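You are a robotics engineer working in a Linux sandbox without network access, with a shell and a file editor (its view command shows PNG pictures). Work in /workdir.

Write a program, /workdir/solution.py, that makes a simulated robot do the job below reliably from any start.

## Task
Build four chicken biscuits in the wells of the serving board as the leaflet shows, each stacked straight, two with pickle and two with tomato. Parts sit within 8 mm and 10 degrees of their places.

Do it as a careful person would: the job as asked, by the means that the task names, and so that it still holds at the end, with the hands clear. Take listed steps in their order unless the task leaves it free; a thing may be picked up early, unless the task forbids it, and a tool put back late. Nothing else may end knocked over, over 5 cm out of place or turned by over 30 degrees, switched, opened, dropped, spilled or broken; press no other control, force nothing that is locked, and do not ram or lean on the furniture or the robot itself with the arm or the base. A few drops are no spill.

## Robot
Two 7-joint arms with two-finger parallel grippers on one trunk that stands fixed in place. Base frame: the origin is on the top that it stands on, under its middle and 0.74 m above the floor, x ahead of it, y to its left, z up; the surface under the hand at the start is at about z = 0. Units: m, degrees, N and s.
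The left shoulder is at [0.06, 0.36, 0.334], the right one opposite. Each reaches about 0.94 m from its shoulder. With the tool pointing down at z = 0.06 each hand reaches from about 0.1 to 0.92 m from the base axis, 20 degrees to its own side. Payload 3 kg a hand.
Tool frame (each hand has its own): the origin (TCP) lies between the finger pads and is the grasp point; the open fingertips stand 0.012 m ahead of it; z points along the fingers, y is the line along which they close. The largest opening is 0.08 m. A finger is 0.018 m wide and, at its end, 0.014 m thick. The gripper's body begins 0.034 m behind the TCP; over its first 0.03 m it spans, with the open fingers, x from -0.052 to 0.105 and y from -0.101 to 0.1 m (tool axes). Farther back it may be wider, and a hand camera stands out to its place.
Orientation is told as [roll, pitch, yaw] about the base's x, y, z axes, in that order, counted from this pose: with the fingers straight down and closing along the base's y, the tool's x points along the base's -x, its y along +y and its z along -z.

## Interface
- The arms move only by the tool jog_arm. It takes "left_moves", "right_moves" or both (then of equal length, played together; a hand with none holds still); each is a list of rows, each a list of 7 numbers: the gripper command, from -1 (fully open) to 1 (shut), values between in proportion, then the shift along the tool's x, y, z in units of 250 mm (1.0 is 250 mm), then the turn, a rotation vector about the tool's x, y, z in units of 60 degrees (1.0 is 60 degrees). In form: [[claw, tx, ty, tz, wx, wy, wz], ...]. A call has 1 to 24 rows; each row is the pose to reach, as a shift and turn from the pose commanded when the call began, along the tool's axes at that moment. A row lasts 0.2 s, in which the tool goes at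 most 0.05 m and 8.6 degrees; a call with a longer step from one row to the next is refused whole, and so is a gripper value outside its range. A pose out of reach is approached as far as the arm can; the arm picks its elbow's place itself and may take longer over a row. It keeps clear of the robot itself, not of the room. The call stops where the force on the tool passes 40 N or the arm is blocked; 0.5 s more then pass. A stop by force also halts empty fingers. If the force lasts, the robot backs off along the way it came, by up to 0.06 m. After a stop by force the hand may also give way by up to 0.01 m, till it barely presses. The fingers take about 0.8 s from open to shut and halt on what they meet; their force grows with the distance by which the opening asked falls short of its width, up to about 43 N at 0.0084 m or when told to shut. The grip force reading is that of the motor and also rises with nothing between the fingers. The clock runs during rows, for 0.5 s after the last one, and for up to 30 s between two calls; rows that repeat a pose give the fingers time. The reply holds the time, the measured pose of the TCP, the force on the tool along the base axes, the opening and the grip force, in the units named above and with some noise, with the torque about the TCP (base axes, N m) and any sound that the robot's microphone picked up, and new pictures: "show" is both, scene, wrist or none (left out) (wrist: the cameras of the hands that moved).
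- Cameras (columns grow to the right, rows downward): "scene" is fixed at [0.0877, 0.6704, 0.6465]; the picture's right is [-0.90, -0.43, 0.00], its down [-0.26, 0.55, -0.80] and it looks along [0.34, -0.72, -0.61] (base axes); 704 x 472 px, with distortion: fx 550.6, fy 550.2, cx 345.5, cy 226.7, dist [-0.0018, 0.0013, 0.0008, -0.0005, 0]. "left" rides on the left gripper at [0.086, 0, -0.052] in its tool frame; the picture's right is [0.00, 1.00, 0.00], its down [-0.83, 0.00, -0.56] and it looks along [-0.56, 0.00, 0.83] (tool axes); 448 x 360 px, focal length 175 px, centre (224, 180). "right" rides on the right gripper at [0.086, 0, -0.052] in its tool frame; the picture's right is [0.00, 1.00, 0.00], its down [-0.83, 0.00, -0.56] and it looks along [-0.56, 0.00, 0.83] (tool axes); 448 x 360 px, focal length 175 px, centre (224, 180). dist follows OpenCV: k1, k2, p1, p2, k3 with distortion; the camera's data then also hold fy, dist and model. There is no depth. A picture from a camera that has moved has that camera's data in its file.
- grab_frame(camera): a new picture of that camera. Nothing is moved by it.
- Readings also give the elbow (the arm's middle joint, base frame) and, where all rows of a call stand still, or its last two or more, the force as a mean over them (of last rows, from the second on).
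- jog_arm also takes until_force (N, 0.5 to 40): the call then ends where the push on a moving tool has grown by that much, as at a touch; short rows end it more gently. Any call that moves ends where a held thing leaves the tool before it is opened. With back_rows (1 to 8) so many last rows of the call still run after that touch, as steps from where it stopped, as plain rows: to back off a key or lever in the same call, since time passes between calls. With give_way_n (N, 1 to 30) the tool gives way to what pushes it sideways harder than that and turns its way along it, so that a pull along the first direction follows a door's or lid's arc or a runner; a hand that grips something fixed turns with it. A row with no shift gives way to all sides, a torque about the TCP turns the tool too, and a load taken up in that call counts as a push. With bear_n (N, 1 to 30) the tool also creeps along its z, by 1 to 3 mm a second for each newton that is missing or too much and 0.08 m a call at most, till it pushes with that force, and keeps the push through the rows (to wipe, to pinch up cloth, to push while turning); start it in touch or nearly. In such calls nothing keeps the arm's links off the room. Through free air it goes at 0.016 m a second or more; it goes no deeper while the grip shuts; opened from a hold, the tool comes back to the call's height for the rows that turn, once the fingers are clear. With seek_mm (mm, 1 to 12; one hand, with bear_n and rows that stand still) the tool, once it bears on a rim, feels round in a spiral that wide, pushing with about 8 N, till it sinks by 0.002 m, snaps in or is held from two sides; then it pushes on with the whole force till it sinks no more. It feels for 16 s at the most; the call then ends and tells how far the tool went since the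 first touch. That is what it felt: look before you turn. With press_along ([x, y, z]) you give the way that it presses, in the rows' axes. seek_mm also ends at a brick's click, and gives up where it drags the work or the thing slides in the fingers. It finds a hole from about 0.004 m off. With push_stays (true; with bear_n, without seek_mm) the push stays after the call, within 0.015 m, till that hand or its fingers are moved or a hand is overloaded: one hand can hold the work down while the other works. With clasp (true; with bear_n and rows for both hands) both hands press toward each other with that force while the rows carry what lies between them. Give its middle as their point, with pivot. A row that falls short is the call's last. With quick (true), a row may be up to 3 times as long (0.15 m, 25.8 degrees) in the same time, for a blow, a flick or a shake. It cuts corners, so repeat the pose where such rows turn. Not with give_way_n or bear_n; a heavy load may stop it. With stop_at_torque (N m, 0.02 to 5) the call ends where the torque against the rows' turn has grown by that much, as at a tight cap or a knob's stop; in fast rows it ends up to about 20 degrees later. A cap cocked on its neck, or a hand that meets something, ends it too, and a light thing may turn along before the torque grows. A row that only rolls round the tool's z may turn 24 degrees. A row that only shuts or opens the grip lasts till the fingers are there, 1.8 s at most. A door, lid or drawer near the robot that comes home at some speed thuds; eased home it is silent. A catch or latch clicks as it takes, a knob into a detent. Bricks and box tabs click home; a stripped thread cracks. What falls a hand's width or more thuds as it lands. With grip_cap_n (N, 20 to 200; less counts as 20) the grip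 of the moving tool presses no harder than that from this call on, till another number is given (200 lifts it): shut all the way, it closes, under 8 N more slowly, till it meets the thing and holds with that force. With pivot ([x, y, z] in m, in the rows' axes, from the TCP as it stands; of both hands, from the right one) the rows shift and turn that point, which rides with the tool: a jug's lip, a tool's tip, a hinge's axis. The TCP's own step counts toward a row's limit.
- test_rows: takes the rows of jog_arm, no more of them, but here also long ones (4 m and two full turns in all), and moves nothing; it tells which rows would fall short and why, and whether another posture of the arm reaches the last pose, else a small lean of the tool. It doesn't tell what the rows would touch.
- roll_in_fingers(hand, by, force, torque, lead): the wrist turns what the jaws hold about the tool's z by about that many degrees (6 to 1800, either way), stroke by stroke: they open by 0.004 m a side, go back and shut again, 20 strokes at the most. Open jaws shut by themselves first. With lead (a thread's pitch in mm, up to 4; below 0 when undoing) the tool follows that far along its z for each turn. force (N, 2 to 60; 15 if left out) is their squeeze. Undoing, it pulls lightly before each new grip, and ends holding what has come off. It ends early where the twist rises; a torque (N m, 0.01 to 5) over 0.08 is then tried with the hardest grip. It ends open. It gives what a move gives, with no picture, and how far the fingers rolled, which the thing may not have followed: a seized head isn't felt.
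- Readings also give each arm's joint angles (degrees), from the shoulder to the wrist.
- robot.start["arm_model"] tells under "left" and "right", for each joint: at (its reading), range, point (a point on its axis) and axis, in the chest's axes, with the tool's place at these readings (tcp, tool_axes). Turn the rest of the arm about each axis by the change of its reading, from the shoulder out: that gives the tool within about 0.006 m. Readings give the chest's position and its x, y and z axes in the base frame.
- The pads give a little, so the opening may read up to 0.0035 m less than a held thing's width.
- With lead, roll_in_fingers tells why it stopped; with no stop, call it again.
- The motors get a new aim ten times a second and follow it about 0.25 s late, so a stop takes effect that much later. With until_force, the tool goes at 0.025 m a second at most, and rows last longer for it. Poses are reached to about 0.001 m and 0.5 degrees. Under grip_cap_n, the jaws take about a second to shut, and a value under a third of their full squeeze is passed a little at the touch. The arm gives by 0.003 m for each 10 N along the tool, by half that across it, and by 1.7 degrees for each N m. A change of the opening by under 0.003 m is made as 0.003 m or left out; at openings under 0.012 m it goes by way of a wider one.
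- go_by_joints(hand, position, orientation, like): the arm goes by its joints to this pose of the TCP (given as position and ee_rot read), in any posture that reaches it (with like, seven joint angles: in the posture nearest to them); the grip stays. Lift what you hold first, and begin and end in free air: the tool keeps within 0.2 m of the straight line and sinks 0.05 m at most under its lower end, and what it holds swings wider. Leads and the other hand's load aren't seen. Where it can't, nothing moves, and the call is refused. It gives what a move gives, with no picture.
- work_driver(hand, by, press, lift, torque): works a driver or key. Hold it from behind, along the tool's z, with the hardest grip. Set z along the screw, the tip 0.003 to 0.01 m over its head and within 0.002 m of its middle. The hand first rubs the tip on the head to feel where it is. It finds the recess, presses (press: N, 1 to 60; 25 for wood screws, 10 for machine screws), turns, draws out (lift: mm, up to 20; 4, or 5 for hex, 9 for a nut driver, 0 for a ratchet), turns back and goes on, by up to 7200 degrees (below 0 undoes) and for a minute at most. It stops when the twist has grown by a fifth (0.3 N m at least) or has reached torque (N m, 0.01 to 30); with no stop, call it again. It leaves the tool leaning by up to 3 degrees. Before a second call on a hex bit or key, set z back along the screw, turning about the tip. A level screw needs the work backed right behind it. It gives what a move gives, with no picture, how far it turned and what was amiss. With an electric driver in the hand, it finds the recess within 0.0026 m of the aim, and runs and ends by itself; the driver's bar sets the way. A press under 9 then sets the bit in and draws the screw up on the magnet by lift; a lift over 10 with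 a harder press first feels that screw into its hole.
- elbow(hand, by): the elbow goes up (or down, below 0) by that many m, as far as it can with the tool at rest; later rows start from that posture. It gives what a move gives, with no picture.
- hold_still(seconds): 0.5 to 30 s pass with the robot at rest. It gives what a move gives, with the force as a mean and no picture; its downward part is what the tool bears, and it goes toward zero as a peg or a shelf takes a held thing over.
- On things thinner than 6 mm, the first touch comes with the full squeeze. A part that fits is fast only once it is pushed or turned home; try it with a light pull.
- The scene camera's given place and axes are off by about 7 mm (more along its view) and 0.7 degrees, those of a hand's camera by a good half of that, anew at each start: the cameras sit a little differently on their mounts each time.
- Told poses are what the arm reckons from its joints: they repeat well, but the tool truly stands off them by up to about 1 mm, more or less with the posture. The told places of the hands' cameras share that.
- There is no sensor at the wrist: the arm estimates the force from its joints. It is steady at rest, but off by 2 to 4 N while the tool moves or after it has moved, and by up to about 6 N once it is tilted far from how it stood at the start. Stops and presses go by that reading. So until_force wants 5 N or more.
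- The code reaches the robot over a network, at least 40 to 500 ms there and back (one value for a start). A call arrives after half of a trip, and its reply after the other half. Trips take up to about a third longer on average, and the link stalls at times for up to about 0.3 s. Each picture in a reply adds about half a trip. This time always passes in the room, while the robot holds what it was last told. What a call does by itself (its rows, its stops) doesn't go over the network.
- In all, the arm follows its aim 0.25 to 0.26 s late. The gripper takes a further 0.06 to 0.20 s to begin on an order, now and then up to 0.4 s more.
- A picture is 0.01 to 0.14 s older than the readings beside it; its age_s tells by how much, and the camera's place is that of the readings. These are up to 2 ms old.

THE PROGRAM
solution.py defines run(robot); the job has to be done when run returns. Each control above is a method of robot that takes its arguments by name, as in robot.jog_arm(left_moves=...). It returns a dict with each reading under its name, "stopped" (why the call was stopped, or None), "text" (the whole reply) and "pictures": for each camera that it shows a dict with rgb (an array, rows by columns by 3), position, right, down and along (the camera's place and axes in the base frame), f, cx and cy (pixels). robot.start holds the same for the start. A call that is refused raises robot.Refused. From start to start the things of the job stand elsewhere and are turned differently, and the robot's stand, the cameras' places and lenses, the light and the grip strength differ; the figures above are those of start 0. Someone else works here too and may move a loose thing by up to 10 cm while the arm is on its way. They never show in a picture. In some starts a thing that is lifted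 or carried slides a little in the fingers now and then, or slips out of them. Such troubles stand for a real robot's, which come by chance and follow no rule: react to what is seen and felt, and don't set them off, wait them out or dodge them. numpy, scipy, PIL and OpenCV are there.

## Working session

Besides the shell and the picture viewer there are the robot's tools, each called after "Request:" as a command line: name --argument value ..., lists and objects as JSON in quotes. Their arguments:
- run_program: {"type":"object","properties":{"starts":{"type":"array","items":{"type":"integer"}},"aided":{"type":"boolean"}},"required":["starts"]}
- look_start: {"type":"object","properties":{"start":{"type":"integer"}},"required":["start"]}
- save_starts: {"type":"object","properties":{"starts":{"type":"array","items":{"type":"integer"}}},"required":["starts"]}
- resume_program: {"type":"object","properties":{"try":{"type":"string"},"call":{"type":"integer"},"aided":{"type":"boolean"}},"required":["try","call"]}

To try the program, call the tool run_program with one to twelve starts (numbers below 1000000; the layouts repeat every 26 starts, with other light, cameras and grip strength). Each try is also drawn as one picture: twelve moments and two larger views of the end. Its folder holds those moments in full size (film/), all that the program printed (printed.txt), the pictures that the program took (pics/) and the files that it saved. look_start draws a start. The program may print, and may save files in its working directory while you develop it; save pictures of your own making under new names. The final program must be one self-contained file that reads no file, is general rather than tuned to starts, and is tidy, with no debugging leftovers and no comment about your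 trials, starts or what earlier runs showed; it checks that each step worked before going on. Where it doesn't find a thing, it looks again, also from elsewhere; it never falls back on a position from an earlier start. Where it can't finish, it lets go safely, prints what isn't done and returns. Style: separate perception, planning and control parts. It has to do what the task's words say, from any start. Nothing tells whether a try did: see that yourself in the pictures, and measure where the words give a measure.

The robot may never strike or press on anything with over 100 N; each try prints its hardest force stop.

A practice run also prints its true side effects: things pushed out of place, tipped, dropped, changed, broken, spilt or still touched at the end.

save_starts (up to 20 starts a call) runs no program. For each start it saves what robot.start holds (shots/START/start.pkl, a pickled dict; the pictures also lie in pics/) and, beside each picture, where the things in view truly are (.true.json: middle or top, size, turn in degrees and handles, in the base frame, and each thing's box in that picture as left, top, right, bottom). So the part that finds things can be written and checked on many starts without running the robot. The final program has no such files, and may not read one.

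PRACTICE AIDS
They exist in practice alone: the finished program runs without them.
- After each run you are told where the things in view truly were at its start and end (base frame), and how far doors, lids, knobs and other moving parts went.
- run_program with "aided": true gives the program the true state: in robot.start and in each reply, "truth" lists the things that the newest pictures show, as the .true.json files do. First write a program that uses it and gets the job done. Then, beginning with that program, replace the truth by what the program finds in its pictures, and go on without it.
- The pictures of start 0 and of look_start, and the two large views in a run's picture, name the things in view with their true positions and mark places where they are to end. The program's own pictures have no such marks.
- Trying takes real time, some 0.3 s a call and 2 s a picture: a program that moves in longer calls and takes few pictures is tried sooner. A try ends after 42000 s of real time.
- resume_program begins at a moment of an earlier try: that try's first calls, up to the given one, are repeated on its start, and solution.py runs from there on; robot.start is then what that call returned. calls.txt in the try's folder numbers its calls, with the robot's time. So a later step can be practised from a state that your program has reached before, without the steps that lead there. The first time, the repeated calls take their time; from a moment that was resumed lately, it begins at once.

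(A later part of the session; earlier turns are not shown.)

Request:
run_program --starts '[35,36,38,42,43,50,51,52,53,54,55,56]' --aided true

```text
start 35: the program ran to its end; ended at 570 s after 379 calls; force stops 0; side effects: none; picture: runs/033_start35/film.png
truly, at the start (base frame, m): serving board middle [0.355, -0.033, 0.009], turned 91.0 degrees; biscuit base middle [0.216, 0.166, 0.012], turned -77.0 degrees; fried chicken round middle [0.221, -0.221, 0.013], turned -64.0 degrees; pickle slice middle [0.213, -0.321, 0.008], turned -33.0 degrees; biscuit crown middle [0.194, 0.264, 0.015], turned 16.0 degrees; biscuit base middle [0.284, 0.181, 0.012], turned -10.0 degrees; fried chicken round middle [0.291, -0.227, 0.013], turned 3.0 degrees; tomato slice middle [0.283, -0.327, 0.008], turned 34.0 degrees; biscuit crown middle [0.262, 0.279, 0.015], turned 83.0 degrees; biscuit base middle [0.353, 0.197, 0.012], turned 57.0 degrees; fried chicken round middle [0.36, -0.233, 0.013], turned 70.0 degrees; tomato slice middle [0.352, -0.333, 0.008], turned 101.0 degrees; biscuit crown middle [0.331, 0.294, 0.015], turned 150.0 degrees; biscuit base middle [0.421, 0.212, 0.012], turned 124.0 degrees; fried chicken round middle [0.43, -0.239, 0.013], turned 137.0 degrees; pickle slice middle [0.422, -0.338, 0.008], turned 168.0 degrees
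truly, at the end (base frame, m): serving board middle [0.355, -0.033, 0.009], turned 91.0 degrees; biscuit base middle [0.339, 0.016, 0.022], turned 124.0 degrees; fried chicken round middle [0.341, -0.085, 0.038], turned 85.0 degrees; biscuit crown middle [0.338, 0.016, 0.066], turned -148.0 degrees; biscuit base middle [0.44, 0.018, 0.022], turned -152.0 degrees; fried chicken round middle [0.34, 0.016, 0.038], turned 143.0 degrees; tomato slice middle [0.34, -0.084, 0.051], turned -174.0 degrees; biscuit crown middle [0.437, 0.018, 0.066], turned -76.0 degrees; biscuit base middle [0.341, -0.084, 0.022], turned 87.0 degrees; fried chicken round middle [0.441, -0.082, 0.038], turned 31.0 degrees; biscuit crown middle [0.339, -0.084, 0.066], turned -7.0 degrees; biscuit base middle [0.441, -0.082, 0.022], turned 134.0 degrees; fried chicken round middle [0.439, 0.017, 0.038], turned 137.0 degrees; pickle slice middle [0.441, -0.083, 0.051], turned 168.0 degrees; biscuit crown middle [0.441, -0.082, 0.066], turned -124.0 degrees; corn cob middle [0.417, -0.464, 0.038], turned 110.0 degrees

start 36: the program ran to its end; ended at 671 s after 429 calls; force stops 0; side effects: none; picture: runs/033_start36/film.png
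truly, at the start (base frame, m): serving board middle [0.352, 0.05, 0.009], turned -88.0 degrees; biscuit base middle [0.188, 0.264, 0.012], turned -97.0 degrees; fried chicken round middle [0.217, -0.138, 0.013], turned -56.0 degrees; biscuit crown middle [0.2, 0.363, 0.015], turned -4.0 degrees; biscuit base middle [0.258, 0.256, 0.012], turned -30.0 degrees; fried chicken round middle [0.287, -0.135, 0.013], turned 11.0 degrees; tomato slice middle [0.291, -0.235, 0.008], turned 42.0 degrees; biscuit crown middle [0.27, 0.355, 0.015], turned 63.0 degrees; biscuit base middle [0.327, 0.247, 0.012], turned 37.0 degrees; fried chicken round middle [0.357, -0.132, 0.013], turned 78.0 degrees; tomato slice middle [0.361, -0.232, 0.008], turned 109.0 degrees; biscuit crown middle [0.339, 0.346, 0.015], turned 130.0 degrees; biscuit base middle [0.396, 0.239, 0.012], turned 104.0 degrees; fried chicken round middle [0.426, -0.129, 0.013], turned 145.0 degrees; pickle slice middle [0.431, -0.228, 0.008], turned 176.0 degrees; biscuit crown middle [0.409, 0.338, 0.015], turned -163.0 degrees
truly, at the end (base frame, m): serving board middle [0.352, 0.05, 0.009], turned -88.0 degrees; biscuit base middle [0.266, 0.097, 0.022], turned 120.0 degrees; fried chicken round middle [0.268, -0.003, 0.038], turned 89.0 degrees; biscuit crown middle [0.265, 0.098, 0.066], turned -164.0 degrees; biscuit base middle [0.367, 0.099, 0.022], turned -164.0 degrees; fried chicken round middle [0.369, 0.0, 0.038], turned 51.0 degrees; tomato slice middle [0.269, -0.004, 0.051], turned -167.0 degrees; biscuit crown middle [0.365, 0.1, 0.066], turned -76.0 degrees; biscuit base middle [0.27, -0.003, 0.022], turned -100.0 degrees; fried chicken round middle [0.265, 0.098, 0.038], turned 118.0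 degrees; tomato slice middle [0.366, 0.099, 0.051], turned 129.0 degrees; biscuit crown middle [0.268, -0.002, 0.066], turned -77.0 degrees; biscuit base middle [0.37, 0.0, 0.022], turned 81.0 degrees; fried chicken round middle [0.365, 0.099, 0.038], turned 145.0 degrees; biscuit crown middle [0.368, 0.001, 0.066], turned 177.0 degrees; corn cob middle [0.417, -0.364, 0.038], turned 110.0 degrees

start 38: the program ran to its end; ended at 588 s after 442 calls; force stops 0; side effects: none; picture: runs/033_start38/film.png
truly, at the start (base frame, m): serving board middle [0.33, 0.057, 0.009], turned -85.0 degrees; biscuit base middle [0.174, 0.295, 0.012], turned -97.0 degrees; biscuit crown middle [0.186, 0.394, 0.015], turned -4.0 degrees; biscuit base middle [0.244, 0.286, 0.012], turned -30.0 degrees; fried chicken round middle [0.227, -0.131, 0.013], turned 8.0 degrees; tomato slice middle [0.228, -0.231, 0.008], turned 39.0 degrees; biscuit crown middle [0.256, 0.385, 0.015], turned 63.0 degrees; biscuit base middle [0.313, 0.278, 0.012], turned 37.0 degrees; fried chicken round middle [0.297, -0.131, 0.013], turned 75.0 degrees; tomato slice middle [0.298, -0.231, 0.008], turned 106.0 degrees; biscuit crown middle [0.325, 0.377, 0.015], turned 130.0 degrees; biscuit base middle [0.383, 0.269, 0.012], turned 104.0 degrees; fried chicken round middle [0.367, -0.13, 0.013], turned 142.0 degrees; pickle slice middle [0.368, -0.23, 0.008], turned 173.0 degrees; biscuit crown middle [0.395, 0.368, 0.015], turned -163.0 degrees; corn cob middle [0.417, -0.364, 0.038], turned 110.0 degrees
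truly, at the end (base frame, m): serving board middle [0.33, 0.057, 0.009], turned -85.0 degrees; biscuit base middle [0.242, 0.1, 0.022], turned 102.0 degrees; fried chicken round middle [0.25, 0.0, 0.038], turned 124.0 degrees; biscuit crown middle [0.24, 0.099, 0.066], turned 122.0 degrees; biscuit base middle [0.341, 0.109, 0.022], turned -168.0 degrees; fried chicken round middle [0.348, 0.009, 0.038], turned 134.0 degrees; tomato slice middle [0.25, -0.001, 0.051], turned 172.0 degrees; biscuit crown middle [0.34, 0.108, 0.066], turned -74.0 degrees; biscuit base middle [0.25, 0.0, 0.022], turned -95.0 degrees; fried chicken round middle [0.241, 0.1, 0.038], turned 115.0 degrees; tomato slice middle [0.34, 0.108, 0.051], turned -93.0 degrees; biscuit crown middle [0.251, -0.001, 0.066], turned -83.0 degrees; biscuit base middle [0.35, 0.009, 0.022], turned 84.0 degrees; fried chicken round middle [0.341, 0.108, 0.038], turned 172.0 degrees; biscuit crown middle [0.349, 0.008, 0.066], turned 177.0 degrees; corn cob middle [0.417, -0.364, 0.038], turned 110.0 degrees

start 42: the program ran to its end; ended at 657 s after 410 calls; force stops 0; side effects: none; picture: runs/033_start42/film.png
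truly, at the start (base frame, m): serving board middle [0.268, 0.045, 0.009], turned -90.0 degrees; biscuit base middle [0.194, 0.285, 0.012], turned -103.0 degrees; fried chicken round middle [0.226, -0.127, 0.013], turned -62.0 degrees; pickle slice middle [0.221, -0.227, 0.008], turned -31.0 degrees; biscuit crown middle [0.216, 0.383, 0.015], turned -10.0 degrees; biscuit base middle [0.262, 0.269, 0.012], turned -36.0 degrees; fried chicken round middle [0.296, -0.13, 0.013], turned 5.0 degrees; tomato slice middle [0.291, -0.23, 0.008], turned 36.0 degrees; biscuit crown middle [0.284, 0.367, 0.015], turned 57.0 degrees; biscuit base middle [0.33, 0.254, 0.012], turned 31.0 degrees; fried chicken round middle [0.366, -0.133, 0.013], turned 72.0 degrees; tomato slice middle [0.361, -0.233, 0.008], turned 103.0 degrees; biscuit crown middle [0.353, 0.351, 0.015], turned 124.0 degrees; biscuit base middle [0.398, 0.238, 0.012], turned 98.0 degrees; fried chicken round middle [0.436, -0.136, 0.013], turned 139.0 degrees; pickle slice middle [0.431, -0.236, 0.008], turned 170.0 degrees
truly, at the end (base frame, m): serving board middle [0.268, 0.045, 0.009], turned -90.0 degrees; biscuit base middle [0.183, 0.092, 0.022], turned 36.0 degrees; fried chicken round middle [0.182, -0.007, 0.038], turned 129.0 degrees; biscuit crown middle [0.182, 0.093, 0.066], turned 53.0 degrees; biscuit base middle [0.285, 0.095, 0.022], turned -171.0 degrees; fried chicken round middle [0.284, -0.006, 0.038], turned -34.0 degrees; biscuit crown middle [0.283, 0.094, 0.066], turned -145.0 degrees; biscuit base middle [0.184, -0.006, 0.022], turned -142.0 degrees; fried chicken round middle [0.183, 0.095, 0.038], turned 78.0 degrees; biscuit crown middle [0.183, -0.005, 0.066], turned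 -129.0 degrees; biscuit base middle [0.285, -0.006, 0.022], turned 78.0 degrees; fried chicken round middle [0.284, 0.094, 0.038], turned 140.0 degrees; biscuit crown middle [0.283, -0.005, 0.066], turned 171.0 degrees; corn cob middle [0.417, -0.364, 0.038], turned 110.0 degrees; corn cob middle [0.417, -0.432, 0.038], turned 150.0 degrees; corn cob middle [0.335, -0.364, 0.038], turned 30.0 degrees

start 43: the program ran to its end; ended at 1381 s after 989 calls; force stops 0; side effects: none; picture: runs/033_start43/film.png
truly, at the start (base frame, m): serving board middle [0.213, 0.062, 0.009], turned -88.0 degrees; biscuit base middle [0.24, 0.286, 0.012], turned -91.0 degrees; fried chicken round middle [0.219, -0.15, 0.013], turned -53.0 degrees; pickle slice middle [0.23, -0.249, 0.008], turned -22.0 degrees; biscuit crown middle [0.241, 0.386, 0.015], turned 2.0 degrees; biscuit base middle [0.31, 0.285, 0.012], turned -24.0 degrees; fried chicken round middle [0.289, -0.142, 0.013], turned 14.0 degrees; tomato slice middle [0.3, -0.242, 0.008], turned 45.0 degrees; biscuit crown middle [0.311, 0.385, 0.015], turned 69.0 degrees; biscuit base middle [0.38, 0.283, 0.012], turned 43.0 degrees; fried chicken round middle [0.358, -0.135, 0.013], turned 81.0 degrees; tomato slice middle [0.369, -0.234, 0.008], turned 112.0 degrees; biscuit crown middle [0.381, 0.383, 0.015], turned 136.0 degrees; biscuit base middle [0.45, 0.282, 0.012], turned 110.0 degrees; fried chicken round middle [0.428, -0.127, 0.013], turned 148.0 degrees; pickle slice middle [0.439, -0.226, 0.008], turned 179.0 degrees
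truly, at the end (base frame, m): serving board middle [0.213, 0.062, 0.009], turned -88.0 degrees; fried chicken round middle [0.132, 0.009, 0.039], turned 129.0 degrees; biscuit crown middle [0.241, 0.386, 0.015], turned 2.0 degrees; fried chicken round middle [0.231, 0.012, 0.038], turned 55.0 degrees; tomato slice middle [0.131, 0.008, 0.051], turned -116.0 degrees; biscuit crown middle [0.311, 0.385, 0.015], turned 69.0 degrees; fried chicken round middle [0.127, 0.108, 0.039], turned 156.0 degrees; tomato slice middle [0.226, 0.112, 0.051], turned 83.0 degrees; biscuit crown middle [0.338, 0.265, 0.015], turned 142.0 degrees; fried chicken round middle [0.226, 0.112, 0.039], turned 168.0 degrees; pickle slice middle [0.126, 0.109, 0.051], turned -136.0 degrees; biscuit crown middle [0.231, 0.012, 0.066], turned -157.0 degrees; small sheet pan middle [0.346, 0.334, 0.006], turned -91.0 degrees; corn cob middle [0.417, -0.364, 0.038], turned 110.0 degrees; corn cob middle [0.417, -0.432, 0.038], turned 150.0 degrees; corn cob middle [0.335, -0.364, 0.038], turned 30.0 degrees

start 50: the program ran to its end; ended at 625 s after 451 calls; force stops 0; side effects: none; picture: runs/033_start50/film.png
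truly, at the start (base frame, m): serving board middle [0.362, 0.041, 0.009], turned -88.0 degrees; biscuit base middle [0.184, 0.288, 0.012], turned -97.0 degrees; fried chicken round middle [0.147, -0.139, 0.013], turned -62.0 degrees; pickle slice middle [0.142, -0.239, 0.008], turned -31.0 degrees; biscuit crown middle [0.196, 0.387, 0.015], turned -4.0 degrees; biscuit base middle [0.253, 0.279, 0.012], turned -30.0 degrees; fried chicken round middle [0.217, -0.142, 0.013], turned 5.0 degrees; tomato slice middle [0.212, -0.242, 0.008], turned 36.0 degrees; biscuit crown middle [0.266, 0.378, 0.015], turned 63.0 degrees; biscuit base middle [0.323, 0.27, 0.012], turned 37.0 degrees; fried chicken round middle [0.287, -0.146, 0.013], turned 72.0 degrees; tomato slice middle [0.282, -0.245, 0.008], turned 103.0 degrees; biscuit crown middle [0.335, 0.37, 0.015], turned 130.0 degrees; biscuit base middle [0.392, 0.262, 0.012], turned 104.0 degrees; fried chicken round middle [0.357, -0.149, 0.013], turned 139.0 degrees; pickle slice middle [0.352, -0.249, 0.008], turned 170.0 degrees
truly, at the end (base frame, m): serving board middle [0.362, 0.041, 0.009], turned -88.0 degrees; biscuit base middle [0.277, 0.087, 0.022], turned 99.0 degrees; fried chicken round middle [0.279, -0.012, 0.038], turned 120.0 degrees; biscuit crown middle [0.276, 0.086, 0.066], turned 175.0 degrees; biscuit base middle [0.376, 0.092, 0.022], turned -168.0 degrees; fried chicken round middle [0.381, -0.008, 0.038], turned 131.0 degrees; biscuit crown middle [0.375, 0.09, 0.066], turned -72.0 degrees; biscuit base middle [0.279, -0.013, 0.022], turned -95.0 degrees; fried chicken round middle [0.274, 0.088, 0.038], turned 32.0 degrees; biscuit crown middle [0.28, -0.013, 0.066], turned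 -82.0 degrees; biscuit base middle [0.38, -0.009, 0.022], turned 84.0 degrees; fried chicken round middle [0.376, 0.092, 0.038], turned 109.0 degrees; biscuit crown middle [0.379, -0.009, 0.066], turned 176.0 degrees; corn cob middle [0.417, -0.364, 0.038], turned 110.0 degrees; corn cob middle [0.417, -0.432, 0.038], turned 150.0 degrees; corn cob middle [0.335, -0.364, 0.038], turned 30.0 degrees

start 51: the program ran to its end; ended at 538 s after 404 calls; force stops 0; side effects: none; picture: runs/033_start51/film.png
truly, at the start (base frame, m): serving board middle [0.316, 0.06, 0.009], turned -85.0 degrees; biscuit base middle [0.234, 0.279, 0.012], turned -80.0 degrees; pickle slice middle [0.185, -0.249, 0.008], turned -29.0 degrees; biscuit base middle [0.303, 0.292, 0.012], turned -13.0 degrees; fried chicken round middle [0.256, -0.15, 0.013], turned 7.0 degrees; tomato slice middle [0.255, -0.25, 0.008], turned 38.0 degrees; biscuit crown middle [0.285, 0.39, 0.015], turned 80.0 degrees; biscuit base middle [0.372, 0.304, 0.012], turned 54.0 degrees; fried chicken round middle [0.326, -0.151, 0.013], turned 74.0 degrees; tomato slice middle [0.325, -0.251, 0.008], turned 105.0 degrees; biscuit crown middle [0.354, 0.403, 0.015], turned 147.0 degrees; biscuit base middle [0.441, 0.317, 0.012], turned 121.0 degrees; fried chicken round middle [0.396, -0.152, 0.013], turned 141.0 degrees; pickle slice middle [0.395, -0.252, 0.008], turned 172.0 degrees; biscuit crown middle [0.423, 0.415, 0.015], turned -146.0 degrees; biscuit leaflet middle [0.617, 0.06, 0.133], turned -89.0 degrees
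truly, at the end (base frame, m): serving board middle [0.316, 0.06, 0.009], turned -85.0 degrees; biscuit base middle [0.227, 0.101, 0.022], turned 115.0 degrees; fried chicken round middle [0.236, 0.002, 0.038], turned 66.0 degrees; pickle slice middle [0.334, 0.011, 0.051], turned 110.0 degrees; biscuit crown middle [0.225, 0.101, 0.066], turned -143.0 degrees; biscuit base middle [0.326, 0.111, 0.022], turned -167.0 degrees; fried chicken round middle [0.336, 0.012, 0.038], turned 141.0 degrees; tomato slice middle [0.235, 0.001, 0.051], turned 179.0 degrees; biscuit crown middle [0.325, 0.11, 0.066], turned -67.0 degrees; biscuit base middle [0.236, 0.002, 0.022], turned 84.0 degrees; fried chicken round middle [0.227, 0.101, 0.038], turned 34.0 degrees; tomato slice middle [0.325, 0.11, 0.051], turned -128.0 degrees; biscuit crown middle [0.234, 0.002, 0.066], turned -1.0 degrees; biscuit base middle [0.336, 0.011, 0.022], turned 111.0 degrees; fried chicken round middle [0.327, 0.111, 0.038], turned 111.0 degrees; pickle slice middle [0.226, 0.102, 0.051], turned -157.0 degrees

start 52: the program ran to its end; ended at 587 s after 371 calls; force stops 0; side effects: none; picture: runs/033_start52/film.png
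truly, at the start (base frame, m): serving board middle [0.322, -0.05, 0.009], turned -82.0 degrees; biscuit base middle [0.202, 0.161, 0.012], turned -95.0 degrees; fried chicken round middle [0.232, -0.25, 0.013], turned -58.0 degrees; pickle slice middle [0.234, -0.35, 0.008], turned -27.0 degrees; biscuit crown middle [0.211, 0.261, 0.015], turned -2.0 degrees; biscuit base middle [0.272, 0.155, 0.012], turned -28.0 degrees; fried chicken round middle [0.302, -0.248, 0.013], turned 9.0 degrees; tomato slice middle [0.304, -0.348, 0.008], turned 40.0 degrees; biscuit crown middle [0.281, 0.254, 0.015], turned 65.0 degrees; biscuit base middle [0.341, 0.148, 0.012], turned 39.0 degrees; fried chicken round middle [0.372, -0.246, 0.013], turned 76.0 degrees; tomato slice middle [0.374, -0.346, 0.008], turned 107.0 degrees; biscuit crown middle [0.35, 0.248, 0.015], turned 132.0 degrees; biscuit base middle [0.411, 0.142, 0.012], turned 106.0 degrees; fried chicken round middle [0.442, -0.245, 0.013], turned 143.0 degrees; pickle slice middle [0.444, -0.345, 0.008], turned 174.0 degrees
truly, at the end (base frame, m): serving board middle [0.322, -0.05, 0.009], turned -82.0 degrees; biscuit base middle [0.23, -0.013, 0.022], turned 120.0 degrees; fried chicken round middle [0.244, -0.112, 0.038], turned 89.0 degrees; pickle slice middle [0.344, -0.097, 0.051], turned 132.0 degrees; biscuit crown middle [0.229, -0.013, 0.066], turned -149.0 degrees; biscuit base middle [0.33, 0.002, 0.022], turned -164.0 degrees; fried chicken round middle [0.343, -0.097, 0.038], turned 145.0 degrees; tomato slice middle [0.244, -0.111, 0.051], turned 157.0 degrees; biscuit crown middle [0.329, 0.002, 0.066], turned -70.0 degrees; biscuit base middle [0.245, -0.111, 0.022], turned 9.0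 degrees; fried chicken round middle [0.23, -0.013, 0.038], turned 117.0 degrees; tomato slice middle [0.329, 0.001, 0.051], turned 167.0 degrees; biscuit crown middle [0.244, -0.112, 0.066], turned 102.0 degrees; biscuit base middle [0.344, -0.097, 0.022], turned 85.0 degrees; fried chicken round middle [0.328, 0.002, 0.038], turned 144.0 degrees; pickle slice middle [0.23, -0.012, 0.051], turned 164.0 degrees

start 53: the program ran to its end; ended at 582 s after 374 calls; force stops 0; side effects: none; picture: runs/033_start53/film.png
truly, at the start (base frame, m): serving board middle [0.325, 0.038, 0.009], turned -87.0 degrees; biscuit base middle [0.233, 0.246, 0.012], turned -88.0 degrees; fried chicken round middle [0.206, -0.148, 0.013], turned -59.0 degrees; pickle slice middle [0.207, -0.248, 0.008], turned -28.0 degrees; biscuit crown middle [0.229, 0.346, 0.015], turned 5.0 degrees; biscuit base middle [0.303, 0.249, 0.012], turned -21.0 degrees; fried chicken round middle [0.276, -0.148, 0.013], turned 8.0 degrees; tomato slice middle [0.277, -0.248, 0.008], turned 39.0 degrees; biscuit crown middle [0.299, 0.349, 0.015], turned 72.0 degrees; biscuit base middle [0.373, 0.252, 0.012], turned 46.0 degrees; fried chicken round middle [0.346, -0.148, 0.013], turned 75.0 degrees; tomato slice middle [0.347, -0.248, 0.008], turned 106.0 degrees; biscuit crown middle [0.369, 0.352, 0.015], turned 139.0 degrees; biscuit base middle [0.443, 0.255, 0.012], turned 113.0 degrees; fried chicken round middle [0.416, -0.147, 0.013], turned 142.0 degrees; pickle slice middle [0.417, -0.247, 0.008], turned 173.0 degrees
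truly, at the end (base frame, m): serving board middle [0.325, 0.038, 0.009], turned -87.0 degrees; biscuit base middle [0.239, 0.084, 0.022], turned 116.0 degrees; fried chicken round middle [0.243, -0.016, 0.038], turned 86.0 degrees; biscuit crown middle [0.237, 0.083, 0.066], turned -150.0 degrees; biscuit base middle [0.339, 0.089, 0.022], turned -168.0 degrees; fried chicken round middle [0.342, -0.011, 0.038], turned 144.0 degrees; biscuit crown middle [0.339, 0.089, 0.066], turned -75.0 degrees; biscuit base middle [0.245, -0.016, 0.022], turned 86.0 degrees; fried chicken round middle [0.237, 0.084, 0.038], turned 115.0 degrees; tomato slice middle [0.336, 0.088, 0.051], turned 67.0 degrees; biscuit crown middle [0.243, -0.016, 0.066], turned 170.0 degrees; biscuit base middle [0.344, -0.01, 0.022], turned 113.0 degrees; fried chicken round middle [0.336, 0.089, 0.038], turned 143.0 degrees; biscuit crown middle [0.343, -0.011, 0.066], turned -154.0 degrees; corn cob middle [0.417, -0.367, 0.038], turned 111.0 degrees; corn cob middle [0.417, -0.432, 0.038], turned 150.0 degrees

start 54: the program ran to its end; ended at 482 s after 370 calls; force stops 0; side effects: none; picture: runs/033_start54/film.png
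truly, at the start (base frame, m): serving board middle [0.302, -0.042, 0.009], turned -97.0 degrees; biscuit base middle [0.189, 0.149, 0.012], turned -85.0 degrees; fried chicken round middle [0.232, -0.241, 0.013], turned -59.0 degrees; pickle slice middle [0.233, -0.341, 0.008], turned -28.0 degrees; biscuit crown middle [0.18, 0.248, 0.015], turned 8.0 degrees; biscuit base middle [0.258, 0.155, 0.012], turned -18.0 degrees; fried chicken round middle [0.302, -0.24, 0.013], turned 8.0 degrees; tomato slice middle [0.303, -0.34, 0.008], turned 39.0 degrees; biscuit crown middle [0.25, 0.254, 0.015], turned 75.0 degrees; biscuit base middle [0.328, 0.161, 0.012], turned 49.0 degrees; fried chicken round middle [0.372, -0.24, 0.013], turned 75.0 degrees; tomato slice middle [0.373, -0.34, 0.008], turned 106.0 degrees; biscuit crown middle [0.32, 0.26, 0.015], turned 142.0 degrees; biscuit base middle [0.398, 0.167, 0.012], turned 116.0 degrees; fried chicken round middle [0.442, -0.239, 0.013], turned 142.0 degrees; pickle slice middle [0.443, -0.339, 0.008], turned 173.0 degrees
truly, at the end (base frame, m): serving board middle [0.302, -0.042, 0.009], turned -97.0 degrees; biscuit base middle [0.223, 0.018, 0.022], turned 124.0 degrees; fried chicken round middle [0.211, -0.081, 0.038], turned 87.0 degrees; pickle slice middle [0.31, -0.094, 0.051], turned -174.0 degrees; biscuit crown middle [0.223, 0.018, 0.066], turned -139.0 degrees; biscuit base middle [0.323, 0.005, 0.022], turned -152.0 degrees; fried chicken round middle [0.308, -0.094, 0.038], turned 142.0 degrees; biscuit crown middle [0.322, 0.006, 0.066], turned -76.0 degrees; biscuit base middle [0.21, -0.081, 0.022], turned 79.0 degrees; fried chicken round middle [0.222, 0.018, 0.038], turned 116.0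 degrees; biscuit crown middle [0.209, -0.082, 0.066], turned -7.0 degrees; biscuit base middle [0.309, -0.094, 0.022], turned 136.0 degrees; fried chicken round middle [0.321, 0.005, 0.038], turned 143.0 degrees; biscuit crown middle [0.307, -0.093, 0.066], turned -131.0 degrees; corn cob middle [0.417, -0.464, 0.038], turned 110.0 degrees; corn cob middle [0.335, -0.464, 0.038], turned 30.0 degrees

start 55: the program ran to its end; ended at 542 s after 441 calls; force stops 0; side effects: none; picture: runs/033_start55/film.png
truly, at the start (base frame, m): serving board middle [0.361, -0.048, 0.009], turned -96.0 degrees; biscuit base middle [0.191, 0.214, 0.012], turned -108.0 degrees; fried chicken round middle [0.251, -0.243, 0.013], turned -58.0 degrees; pickle slice middle [0.253, -0.343, 0.008], turned -27.0 degrees; biscuit crown middle [0.222, 0.309, 0.015], turned -15.0 degrees; biscuit base middle [0.258, 0.192, 0.012], turned -41.0 degrees; fried chicken round middle [0.321, -0.241, 0.013], turned 9.0 degrees; tomato slice middle [0.323, -0.341, 0.008], turned 40.0 degrees; biscuit crown middle [0.289, 0.287, 0.015], turned 52.0 degrees; biscuit base middle [0.324, 0.17, 0.012], turned 26.0 degrees; fried chicken round middle [0.391, -0.239, 0.013], turned 76.0 degrees; tomato slice middle [0.393, -0.339, 0.008], turned 107.0 degrees; biscuit crown middle [0.355, 0.265, 0.015], turned 119.0 degrees; biscuit base middle [0.391, 0.149, 0.012], turned 93.0 degrees; fried chicken round middle [0.461, -0.237, 0.013], turned 143.0 degrees; pickle slice middle [0.463, -0.337, 0.008], turned 174.0 degrees
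truly, at the end (base frame, m): serving board middle [0.361, -0.048, 0.009], turned -96.0 degrees; biscuit base middle [0.281, 0.01, 0.022], turned 120.0 degrees; fried chicken round middle [0.27, -0.09, 0.038], turned 91.0 degrees; pickle slice middle [0.371, -0.1, 0.051], turned 108.0 degrees; biscuit crown middle [0.281, 0.011, 0.066], turned -147.0 degrees; biscuit base middle [0.381, 0.0, 0.022], turned -161.0 degrees; fried chicken round middle [0.37, -0.1, 0.038], turned 154.0 degrees; biscuit crown middle [0.38, 0.001, 0.066], turned -71.0 degrees; biscuit base middle [0.271, -0.09, 0.022], turned 6.0 degrees; fried chicken round middle [0.283, 0.009, 0.038], turned 117.0 degrees; biscuit crown middle [0.271, -0.089, 0.066], turned 100.0 degrees; biscuit base middle [0.371, -0.1, 0.022], turned 83.0 degrees; fried chicken round middle [0.38, -0.001, 0.038], turned 143.0 degrees; biscuit crown middle [0.37, -0.099, 0.066], turned 176.0 degrees; corn cob middle [0.417, -0.464, 0.038], turned 110.0 degrees; corn cob middle [0.335, -0.464, 0.038], turned 30.0 degrees

start 56: the program ran to its end; ended at 499 s after 394 calls; force stops 0; side effects: none; picture: runs/033_start56/film.png
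truly, at the start (base frame, m): serving board middle [0.322, 0.045, 0.009], turned -91.0 degrees; biscuit base middle [0.206, 0.297, 0.012], turned -92.0 degrees; fried chicken round middle [0.237, -0.138, 0.013], turned -57.0 degrees; pickle slice middle [0.241, -0.238, 0.008], turned -26.0 degrees; biscuit crown middle [0.209, 0.397, 0.015], turned 1.0 degrees; biscuit base middle [0.276, 0.295, 0.012], turned -25.0 degrees; fried chicken round middle [0.307, -0.135, 0.013], turned 10.0 degrees; tomato slice middle [0.311, -0.235, 0.008], turned 41.0 degrees; biscuit crown middle [0.279, 0.395, 0.015], turned 68.0 degrees; biscuit base middle [0.346, 0.293, 0.012], turned 42.0 degrees; fried chicken round middle [0.377, -0.133, 0.013], turned 77.0 degrees; tomato slice middle [0.381, -0.233, 0.008], turned 108.0 degrees; biscuit crown middle [0.349, 0.393, 0.015], turned 135.0 degrees; biscuit base middle [0.416, 0.29, 0.012], turned 109.0 degrees; fried chicken round middle [0.447, -0.131, 0.013], turned 144.0 degrees; pickle slice middle [0.45, -0.231, 0.008], turned 175.0 degrees
truly, at the end (base frame, m): serving board middle [0.322, 0.045, 0.009], turned -91.0 degrees; biscuit base middle [0.237, 0.097, 0.022], turned 132.0 degrees; fried chicken round middle [0.236, -0.004, 0.038], turned 81.0 degrees; biscuit crown middle [0.238, 0.097, 0.066], turned 97.0 degrees; biscuit base middle [0.339, 0.094, 0.022], turned -168.0 degrees; fried chicken round middle [0.336, -0.006, 0.038], turned 50.0 degrees; biscuit crown middle [0.338, 0.094, 0.066], turned -151.0 degrees; biscuit base middle [0.237, -0.004, 0.022], turned -95.0 degrees; fried chicken round middle [0.238, 0.096, 0.038], turned 117.0 degrees; biscuit crown middle [0.235, -0.003, 0.066], turned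 -71.0 degrees; biscuit base middle [0.336, -0.006, 0.022], turned 109.0 degrees; fried chicken round middle [0.338, 0.094, 0.038], turned 145.0 degrees; biscuit crown middle [0.335, -0.006, 0.066], turned -158.0 degrees; corn cob middle [0.417, -0.364, 0.038], turned 110.0 degrees; corn cob middle [0.417, -0.432, 0.038], turned 150.0 degrees; corn cob middle [0.335, -0.364, 0.038], turned 30.0 degrees
```

```bash
cd /workdir; python tmp/res.py 033 2>&1 | cut -c1-220
```

```text
033_start35 t 566 placed 15 max 2.2 tilt 0 placings 16 board err 0.9 slid ['278:slice x-4 z-0 t1']
033_start36 t 666 placed 15 max 2.3 tilt 0 placings 16 board err 0.8 slid []
033_start38 t 585 placed 15 max 1.5 tilt 0 placings 16 board err 0.4 slid []
033_start42 t 653 placed 15 max 3.0 tilt 0 placings 16 board err 1.1 slid ['399:crown x-6 z-0 t0']
033_start43 t 1347 placed 12 max 2.8 tilt 0 placings 13 board err 1.8 slid []
      TROUBLE 343 a well is out of reach.
      TROUBLE 386 a well is out of reach.
      TROUBLE 432 a well is out of reach.
      TROUBLE 475 a well is out of reach.
      TROUBLE 518 a well is out of reach.
      TROUBLE 561 a well is out of reach.
      TROUBLE 604 a well is out of reach.
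      TROUBLE 647 a well is out of reach.
      TROUBLE 696 a well is out of reach.
      TROUBLE 742 a well is out of reach.
      TROUBLE 788 a well is out of reach.
      TROUBLE 834 a well is out of reach.
      TROUBLE 883 a well is out of reach.
      TROUBLE 929 a well is out of reach.
      !! call 966  _jog<move<set_folded<place<~place t 1354.4 None [('left hand ', 'row 22 (row 22: joint 7 at its end (1 is at the shoulder); short by 0.003 m and 4.0 degrees)
      !! call 967  _jog<move<set_folded<place<~place t 1355.5 None [('left hand ', 'row 1 (row 1: joint 7 at its end (1 is at the shoulder); short by 0.023 m and 2.0 degrees)')
      !! call 968  _jog<move<set_folded<place<~place t 1356.6 None [('left hand ', 'row 1 (row 1: joint 7 at its end (1 is at the shoulder); short by 0.022 m and 2.0 degrees)')
      TROUBLE 968 the left hand did not reach its goal.
      !! call 969  _jog<move<withdraw<attempt<do t 1357.7 None [('left hand ', 'row 1 (row 1: joint 7 at its end (1 is at the shoulder); short by 0.011 m and 0.0 degrees)')] [0
      !! call 970  _jog<move<withdraw<attempt<do t 1358.8 None [('left hand ', 'row 1 (row 1: joint 7 at its end (1 is at the shoulder); short by 0.011 m and 0.0 degrees)')] [0
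      !! call 971  _jog<move<withdraw<attempt<do t 1359.9 None [('left hand ', 'row 1 (row 1: joint 7 at its end (1 is at the shoulder); short by 0.01 m and 0.0 degrees)')] [0.
      TROUBLE 971 the left hand did not reach its goal.
      !! call 972  _jog<move<withdraw<attempt<do t 1361.0 None [('left hand ', 'row 1 (row 1: joint 7 at its end (1 is at the shoulder); short by 0.009 m and 0.0 degrees)')] [0
      !! call 973  _jog<move<withdraw<attempt<do t 1362.1 None [('left hand ', 'row 1 (row 1: joint 7 at its end (1 is at the shoulder); short by 0.011 m and 0.0 degrees)')] [0
      !! call 974  _jog<move<withdraw<attempt<do t 1363.2 None [('left hand ', 'row 1 (row 1: joint 7 at its end (1 is at the shoulder); short by 0.01 m and 1.0 degrees)')] [0.
      TROUBLE 974 the left hand did not reach its goal.
      !! call 975  _jog<move<withdraw<attempt<do t 1364.3 None [('left hand ', 'row 1 (row 1: joint 7 at its end (1 is at the shoulder); short by 0.008 m and 0.0 degrees)')] [0
      !! call 976  _jog<move<withdraw<attempt<do t 1365.4 None [('left hand ', 'row 1 (row 1: joint 7 at its end (1 is at the shoulder); short by 0.007 m and 1.0 degrees)')] [0
      !! call 977  _jog<move<withdraw<attempt<do t 1366.5 None [('left hand ', 'row 1 (row 1: joint 7 at its end (1 is at the shoulder); short by 0.007 m and 1.0 degrees)')] [0
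      TROUBLE 977 the left hand did not reach its goal.
      !! call 978  _jog<move<lower<let_go<attempt t 1371.2  19 : the force on the tool changed by as much as was asked [] [0.3379, 0.2657, 0.0229] [2.5, -1.9, 1.5] 2.6
      !! call 983  _jog<move<set_folded<park<attempt t 1378.2 None [('left hand ', 'row 1 (row 1: joint 7 at its end (1 is at the shoulder); short by 0.011 m and 3.0 degrees)')
      !! call 984  _jog<move<set_folded<park<attempt t 1379.4 None [('left hand ', 'row 1 (row 1: joint 7 at its end (1 is at the shoulder); short by 0.023 m and 2.0 degrees)')
      !! call 985  _jog<move<set_folded<park<attempt t 1380.5 None [('left hand ', 'row 1 (row 1: joint 7 at its end (1 is at the shoulder); short by 0.022 m and 2.0 degrees)')
      TROUBLE 985 the left hand did not reach its goal.
      END Not done: stack 1 (with tomato slice) lacks its biscuit crown; stack 3 (with pickle slice) lacks its biscuit crown; stack 4 (with tomato slice) lacks its biscuit crow
033_start50 t 622 placed 15 max 2.3 tilt 0 placings 16 board err 1.6 slid []
      TROUBLE 94 a biscuit base is not where it should be.
033_start51 t 534 placed 15 max 2.4 tilt 0 placings 16 board err 1.9 slid ['394:crown x-4 z-1 t0']
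      TROUBLE 180 a chicken round is not where it should be.
033_start52 t 583 placed 15 max 2.0 tilt 0 placings 16 board err 0.7 slid []
033_start53 t 577 placed 15 max 2.3 tilt 0 placings 16 board err 0.6 slid []
033_start54 t 477 placed 15 max 2.8 tilt 0 placings 16 board err 1.5 slid ['360:crown x-5 z0 t0']
033_start55 t 539 placed 15 max 2.1 tilt 0 placings 16 board err 0.6 slid []
      TROUBLE 178 a chicken round sits askew in the fingers.
033_start56 t 496 placed 15 max 1.3 tilt 0 placings 16 board err 1.0 slid ['107: base x-4 z0 t0']
```

```bash
cd /workdir; grep -n "grasp\|TROUBLE\|placed\|END\|stacks" runs/033_start43/out.txt | cut -c1-170 | tail -70
```

```text
107:  grasp tomato slice [0.2999, -0.242, 0.004]  r 0.267 off 0 yaw 206 lean 0/0 fold 1 cost 1.21
115:      placed 3 [0.1321, 0.0082, 0.047] off 1.0
116:  grasp pickle slice [0.2466, -0.2239, 0.004]  r 0.231 off 0 yaw 226 lean 0/0 fold 1 cost 0.11
124:      placed 1 [0.2316, 0.0124, 0.047] off 0.6
127:  stacks [(3, 0.6), (3, 0.7), (3, 0.3), (3, 1.2)] 
128:  grasp biscuit crown [0.4508, 0.3821, 0.004]  r 0.391 off 0 yaw 0 lean 0/0 fold 0 cost 0.87
135:      placed 1 [0.2314, 0.012, 0.055] off 0.3
136:  grasp biscuit crown [0.3812, 0.3826, 0.004]  r 0.322 off 0 yaw -40 lean 0/0 fold 0 cost 0.44
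140:TROUBLE 343 a well is out of reach.
152:  stacks [(3, 1.2), (4, 0.6), (3, 0.8), (3, 0.7)] 
155:  stacks [(3, 1.4), (4, 0.7), (3, 0.5), (3, 0.9)] 
156:  grasp biscuit crown [0.3919, 0.3817, 0.004]  r 0.333 off 0 yaw 30 lean 0/0 fold 0 cost 0.42
160:TROUBLE 386 a well is out of reach.
172:  stacks [(3, 0.9), (4, 0.5), (3, 0.9), (3, 0.9)] 
175:  stacks [(3, 1.2), (4, 0.7), (3, 0.6), (3, 0.6)] 
176:  grasp biscuit crown [0.393, 0.381, 0.004]  r 0.334 off 0 yaw 0 lean 0/0 fold 0 cost 0.30
180:TROUBLE 432 a well is out of reach.
192:  stacks [(3, 1.3), (4, 0.7), (3, 0.3), (3, 0.8)] 
195:  stacks [(3, 1.4), (4, 0.7), (3, 0.5), (3, 0.8)] 
196:  grasp biscuit crown [0.3913, 0.3818, 0.004]  r 0.332 off 0 yaw 30 lean 0/0 fold 0 cost 0.43
200:TROUBLE 475 a well is out of reach.
212:  stacks [(3, 1.5), (4, 1.0), (3, 0.4), (3, 0.7)] 
215:  stacks [(3, 1.3), (4, 0.7), (3, 0.7), (3, 0.9)] 
216:  grasp biscuit crown [0.3918, 0.3825, 0.004]  r 0.333 off 0 yaw -40 lean 0/0 fold 0 cost 0.44
220:TROUBLE 518 a well is out of reach.
232:  stacks [(3, 1.4), (4, 0.8), (3, 0.6), (3, 0.8)] 
235:  stacks [(3, 1.4), (4, 0.7), (3, 0.5), (3, 0.8)] 
236:  grasp biscuit crown [0.3918, 0.3824, 0.004]  r 0.333 off 0 yaw -40 lean 0/0 fold 0 cost 0.44
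240:TROUBLE 561 a well is out of reach.
252:  stacks [(3, 1.1), (4, 0.6), (3, 0.9), (3, 0.8)] 
255:  stacks [(3, 1.2), (4, 0.7), (3, 0.7), (3, 0.7)] 
256:  grasp biscuit crown [0.3924, 0.3814, 0.004]  r 0.333 off 0 yaw 30 lean 0/0 fold 0 cost 0.37
260:TROUBLE 604 a well is out of reach.
272:  stacks [(3, 1.4), (4, 0.7), (3, 0.6), (3, 0.8)] 
275:  stacks [(3, 1.4), (4, 0.7), (3, 0.4), (3, 0.7)] 
276:  grasp biscuit crown [0.3935, 0.3813, 0.004]  r 0.334 off 0 yaw 30 lean 0/0 fold 0 cost 0.36
280:TROUBLE 647 a well is out of reach.
292:  stacks [(3, 1.3), (4, 0.7), (3, 0.5), (3, 0.8)] 
295:  stacks [(3, 1.4), (4, 0.7), (3, 0.5), (3, 0.8)] 
296:  grasp biscuit crown [0.3943, 0.381, 0.004]  r 0.335 off 0 yaw 0 lean 0/0 fold 0 cost 0.29
300:TROUBLE 696 a well is out of reach.
312:  stacks [(3, 1.3), (4, 0.8), (3, 0.6), (3, 0.7)] 
315:  stacks [(3, 1.5), (4, 0.7), (3, 0.5), (3, 0.8)] 
316:  grasp biscuit crown [0.3934, 0.3802, 0.004]  r 0.334 off 0 yaw 0 lean 0/0 fold 0 cost 0.11
320:TROUBLE 742 a well is out of reach.
332:  stacks [(3, 1.0), (4, 0.5), (3, 0.9), (3, 0.7)] 
335:  stacks [(3, 1.3), (4, 0.7), (3, 0.5), (3, 0.9)] 
336:  grasp biscuit crown [0.3942, 0.3797, 0.004]  r 0.335 off 0 yaw 0 lean 0/0 fold 0 cost 0.05
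340:TROUBLE 788 a well is out of reach.
352:  stacks [(3, 1.2), (4, 0.6), (3, 0.7), (3, 0.7)] 
355:  stacks [(3, 1.4), (4, 0.7), (3, 0.7), (3, 0.8)] 
356:  grasp biscuit crown [0.3932, 0.3785, 0.004]  r 0.334 off 0 yaw 0 lean 0/0 fold 0 cost 0.00
360:TROUBLE 834 a well is out of reach.
372:  stacks [(3, 1.1), (4, 0.6), (3, 0.7), (3, 0.9)] 
375:  stacks [(3, 1.4), (4, 0.6), (3, 0.6), (3, 0.8)] 
376:  grasp biscuit crown [0.3921, 0.3777, 0.004]  r 0.333 off 0 yaw 0 lean 0/0 fold 0 cost 0.00
380:TROUBLE 883 a well is out of reach.
392:  stacks [(3, 1.5), (4, 0.8), (3, 0.4), (3, 0.8)] 
395:  stacks [(3, 1.4), (4, 0.7), (3, 0.4), (3, 0.7)] 
396:  grasp biscuit crown [0.3925, 0.3776, 0.004]  r 0.333 off 0 yaw 0 lean 0/0 fold 0 cost 0.00
400:TROUBLE 929 a well is out of reach.
412:  stacks [(3, 1.0), (4, 0.4), (3, 0.9), (3, 0.8)] 
415:  stacks [(3, 1.5), (4, 0.8), (3, 0.5), (3, 0.8)] 
416:  grasp biscuit crown [0.3921, 0.3763, 0.004]  r 0.332 off 0 yaw 0 lean 0/0 fold 0 cost 0.00
423:TROUBLE 968 the left hand did not reach its goal.
427:TROUBLE 971 the left hand did not reach its goal.
431:TROUBLE 974 the left hand did not reach its goal.
435:TROUBLE 977 the left hand did not reach its goal.
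440:TROUBLE 985 the left hand did not reach its goal.
441:END Not done: stack 1 (with tomato slice) lacks its biscuit crown; stack 3 (with pickle slice) lacks its biscuit crown; stack 4 (with tomato slice) lacks its biscuit 
```

```bash
cd /workdir; ls runs/033_start43 | head; sed -n 1,20p runs/033_start43/out.txt | cut -c1-250; sed -n 128,141p runs/033_start43/out.txt | cut -c1-200; sed -n 325,345p runs/033_start43/calls.txt | cut -c1-260; grep -n "board\|placed" runs/030_start17/out.txt | head -40
```

```text
calls.txt
film
film.png
out.txt
pics
printed.txt
rec.pkl
solution.py
    5 look_from<calibrate t 8 r [0.3401, -0.2596, 0.1905] w 0.0799 F 0.1  
    7 look_from<calibrate t 11 r [0.3701, -0.3005, 0.1297] w 0.0799 F 0.1  
    9 look_from<calibrate t 16 r [0.3303, -0.1997, 0.1298] w 0.0799 F 0.0  
    11 look_from<calibrate t 19 r [0.3795, -0.0203, 0.1895] w 0.0799 F 0.0  
  board 0.1792 0.0600 2.2
  loose [('le slice', [0.23, -0.25, 0.004]), ('en round', [0.289, -0.143, 0.004]), ('en round', [0.428, -0.128, 0.004]), ('en round', [0.359, -0.135, 0.004]), ('en round', [0.22, -0.15, 0.004]), ('to slice', [0.37, -0.235, 0.004]), ('to slice', [0.3,
    17 look_from<calibrate t 35 l [0.3405, 0.2595, 0.1901] w 0.0799 F 0.0  
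    19 look_from<calibrate t 38 l [0.3702, 0.3005, 0.1297] w 0.0799 F 0.1  
    21 look_from<calibrate t 43 l [0.3293, 0.2002, 0.1305] w 0.0799 F 0.0  
    23 look_from<calibrate t 46 l [0.3799, 0.0195, 0.191] w 0.0799 F 0.1  
  board 0.1797 0.0601 2.4
  loose [('uit base', [0.24, 0.286, 0.004]), ('uit base', [0.38, 0.283, 0.004]), ('uit base', [0.31, 0.284, 0.004]), ('it crown', [0.312, 0.385, 0.004]), ('it crown', [0.381, 0.383, 0.004]), ('it crown', [0.242, 0.384, 0.004]), ('it crown', [0.451, 0
  grasp biscuit base [0.4493, 0.2817, 0.004]  r 0.397 off 0 yaw 0 lean 0/0 fold 0 cost 1.42
    26 look_for<pick t 55 l [0.4496, 0.2824, 0.0576] w 0.0621 F 0.1 uit base [0.45, 0.282, 0.012] rel [-0.2, -0.6, 53.6] tilt 0 
    32 check_hold<pick t 63 l [0.4495, 0.2817, 0.057] w 0.0532 F 3.6 uit base [0.449, 0.281, 0.048] rel [0.4, -0.7, 17.0] tilt 0 55.1/0.0 53.2/2.9
      held ([1.1, -0.0, 17.0], 'q 0.90 face 0.84')
    35 check_hold<place t 68 l [0.2579, 0.0116, 0.0756] w 0.0532 F 2.7 uit base [0.257, 0.011, 0.066] rel [0.9, -0.7, 17.6] tilt 1 
      held ([0.7, -0.0, 17.0], 'q 0.95 face 0.63')
    41 look_for<place t 77 l [0.2561, 0.0127, 0.0759] w 0.0624 F 0.1 uit base [0.231, 0.012, 0.022] rel [25.1, -0.7, 61.9] tilt 0 
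      placed 1 [0.2315, 0.0113, 0.014] off 1.0
  grasp biscuit crown [0.4508, 0.3821, 0.004]  r 0.391 off 0 yaw 0 lean 0/0 fold 0 cost 0.87
    306 look_for<pick t 502 l [0.4512, 0.3827, 0.0578] w 0.0616 F 0.1 it crown [0.381, 0.383, 0.015] rel [70.2, 0.1, 53.8] tilt 0 
    312 check_hold<pick t 511 l [0.4519, 0.3824, 0.0576] w 0.0535 F 1.6 it crown [0.381, 0.383, 0.015] rel [70.9, 0.4, 53.6] tilt 0 55.6/0.0 53.5/2.2
      held ([-1.4, -0.0, 18.0], 'q 0.99 face 0.94')
    315 check_hold<place t 516 l [0.2583, 0.0101, 0.1185] w 0.0535 F 1.7 it crown [0.241, 0.386, 0.015] rel [17.5, 375.7, 115.1] tilt 0 
      held ([-1.1, -0.0, 18.0], 'q 0.92 face 0.81')
    321 look_for<place t 524 l [0.2567, 0.0127, 0.1189] w 0.0624 F 0.0 it crown [0.241, 0.386, 0.015] rel [14.4, 373.5, 114.3] tilt 0 
      placed 1 [0.2314, 0.012, 0.055] off 0.3
  grasp biscuit crown [0.3812, 0.3826, 0.004]  r 0.322 off 0 yaw -40 lean 0/0 fold 0 cost 0.44
    324 look_for<pick t 529 l [0.3822, 0.3818, 0.0583] w 0.0624 F 0.0 it crown [0.381, 0.383, 0.015] rel [1.6, 0.2, 54.3] tilt 0 
    333 check_hold<pick t 543 l [0.3821, 0.3831, 0.0586] w 0.0532 F 4.2 it crown [0.382, 0.383, 0.052] rel [-0.0, -0.1, 17.6] tilt 0 55.4/0.1 53.2/1.6 62.4/0.1 54.3/0.0 53.2/4.2
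      held ([-0.4, 0.0, 18.0], 'q 0.95 face 0.81')
TROUBLE 343 a well is out of reach.
    345 check_hold<withdraw t 549 l [0.3823, 0.3833, 0.1163] w 0.0532 F 4.5 it crown [0.382, 0.384, 0.11] rel [0.7, 0.3, 17.3] tilt 0 
325 531.5 s jog_arm
326 533.9 s jog_arm
327 535.2 s jog_arm
328 536.8 s jog_arm
329 538.1 s jog_arm
330 539.3 s jog_arm
331 540.9 s jog_arm
332 542.8 s jog_arm
333 543.2 s grab_frame
334 543.8 s test_rows
335 544.2 s test_rows
336 544.5 s test_rows
337 545.0 s test_rows
338 545.3 s test_rows
339 545.8 s test_rows
340 546.1 s test_rows
341 546.5 s test_rows
342 546.9 s test_rows
343 547.2 s test_rows
344 549.2 s jog_arm
345 549.6 s grab_frame
5:  board 0.1782 0.0602 2.1
11:  board 0.1783 0.0604 2.0
20:      placed 1 [0.2297, 0.0114, 0.014] off 0.8
28:      placed 3 [0.1309, 0.0081, 0.014] off 1.1
36:      placed 0 [0.2272, 0.1124, 0.014] off 0.8
46:      placed 2 [0.1258, 0.1089, 0.014] off 0.8
47:    110 look_from<find_board t 155 l [0.3201, 0.0611, 0.1907] w 0.0799 F 0.1  
48:  board 0.1796 0.0618 2.0
57:      placed 0 [0.2272, 0.1143, 0.03] off 1.0
67:      placed 2 [0.1278, 0.111, 0.03] off 1.0
78:      placed 1 [0.2321, 0.0144, 0.03] off 1.1
88:      placed 3 [0.1323, 0.0108, 0.03] off 1.2
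89:    202 look_from<find_board t 262 r [0.3197, 0.0614, 0.1903] w 0.0799 F 0.0  
90:  board 0.1789 0.0604 2.3
99:      placed 2 [0.1258, 0.1082, 0.047] off 1.2
107:      placed 0 [0.2272, 0.1126, 0.047] off 0.4
115:      placed 3 [0.1318, 0.0097, 0.047] off 1.5
124:      placed 1 [0.2317, 0.0127, 0.047] off 0.9
125:    284 look_from<find_board t 370 r [0.3195, 0.0606, 0.1901] w 0.0799 F 0.1  
126:  board 0.1791 0.0605 2.2
137:      placed 1 [0.2323, 0.0125, 0.055] off 1.4
145:      placed 3 [0.1312, 0.0089, 0.055] off 0.3
159:      placed 0 [0.2266, 0.1121, 0.055] off 0.6
169:      placed 2 [0.1272, 0.0999, 0.055] off 8.6
177:      placed 2 [0.1271, 0.1077, 0.055] off 0.9
178:    402 look_from<find_board t 520 l [0.3198, 0.0598, 0.1905] w 0.0799 F 0.1  
179:  board 0.1789 0.0620 1.9
```

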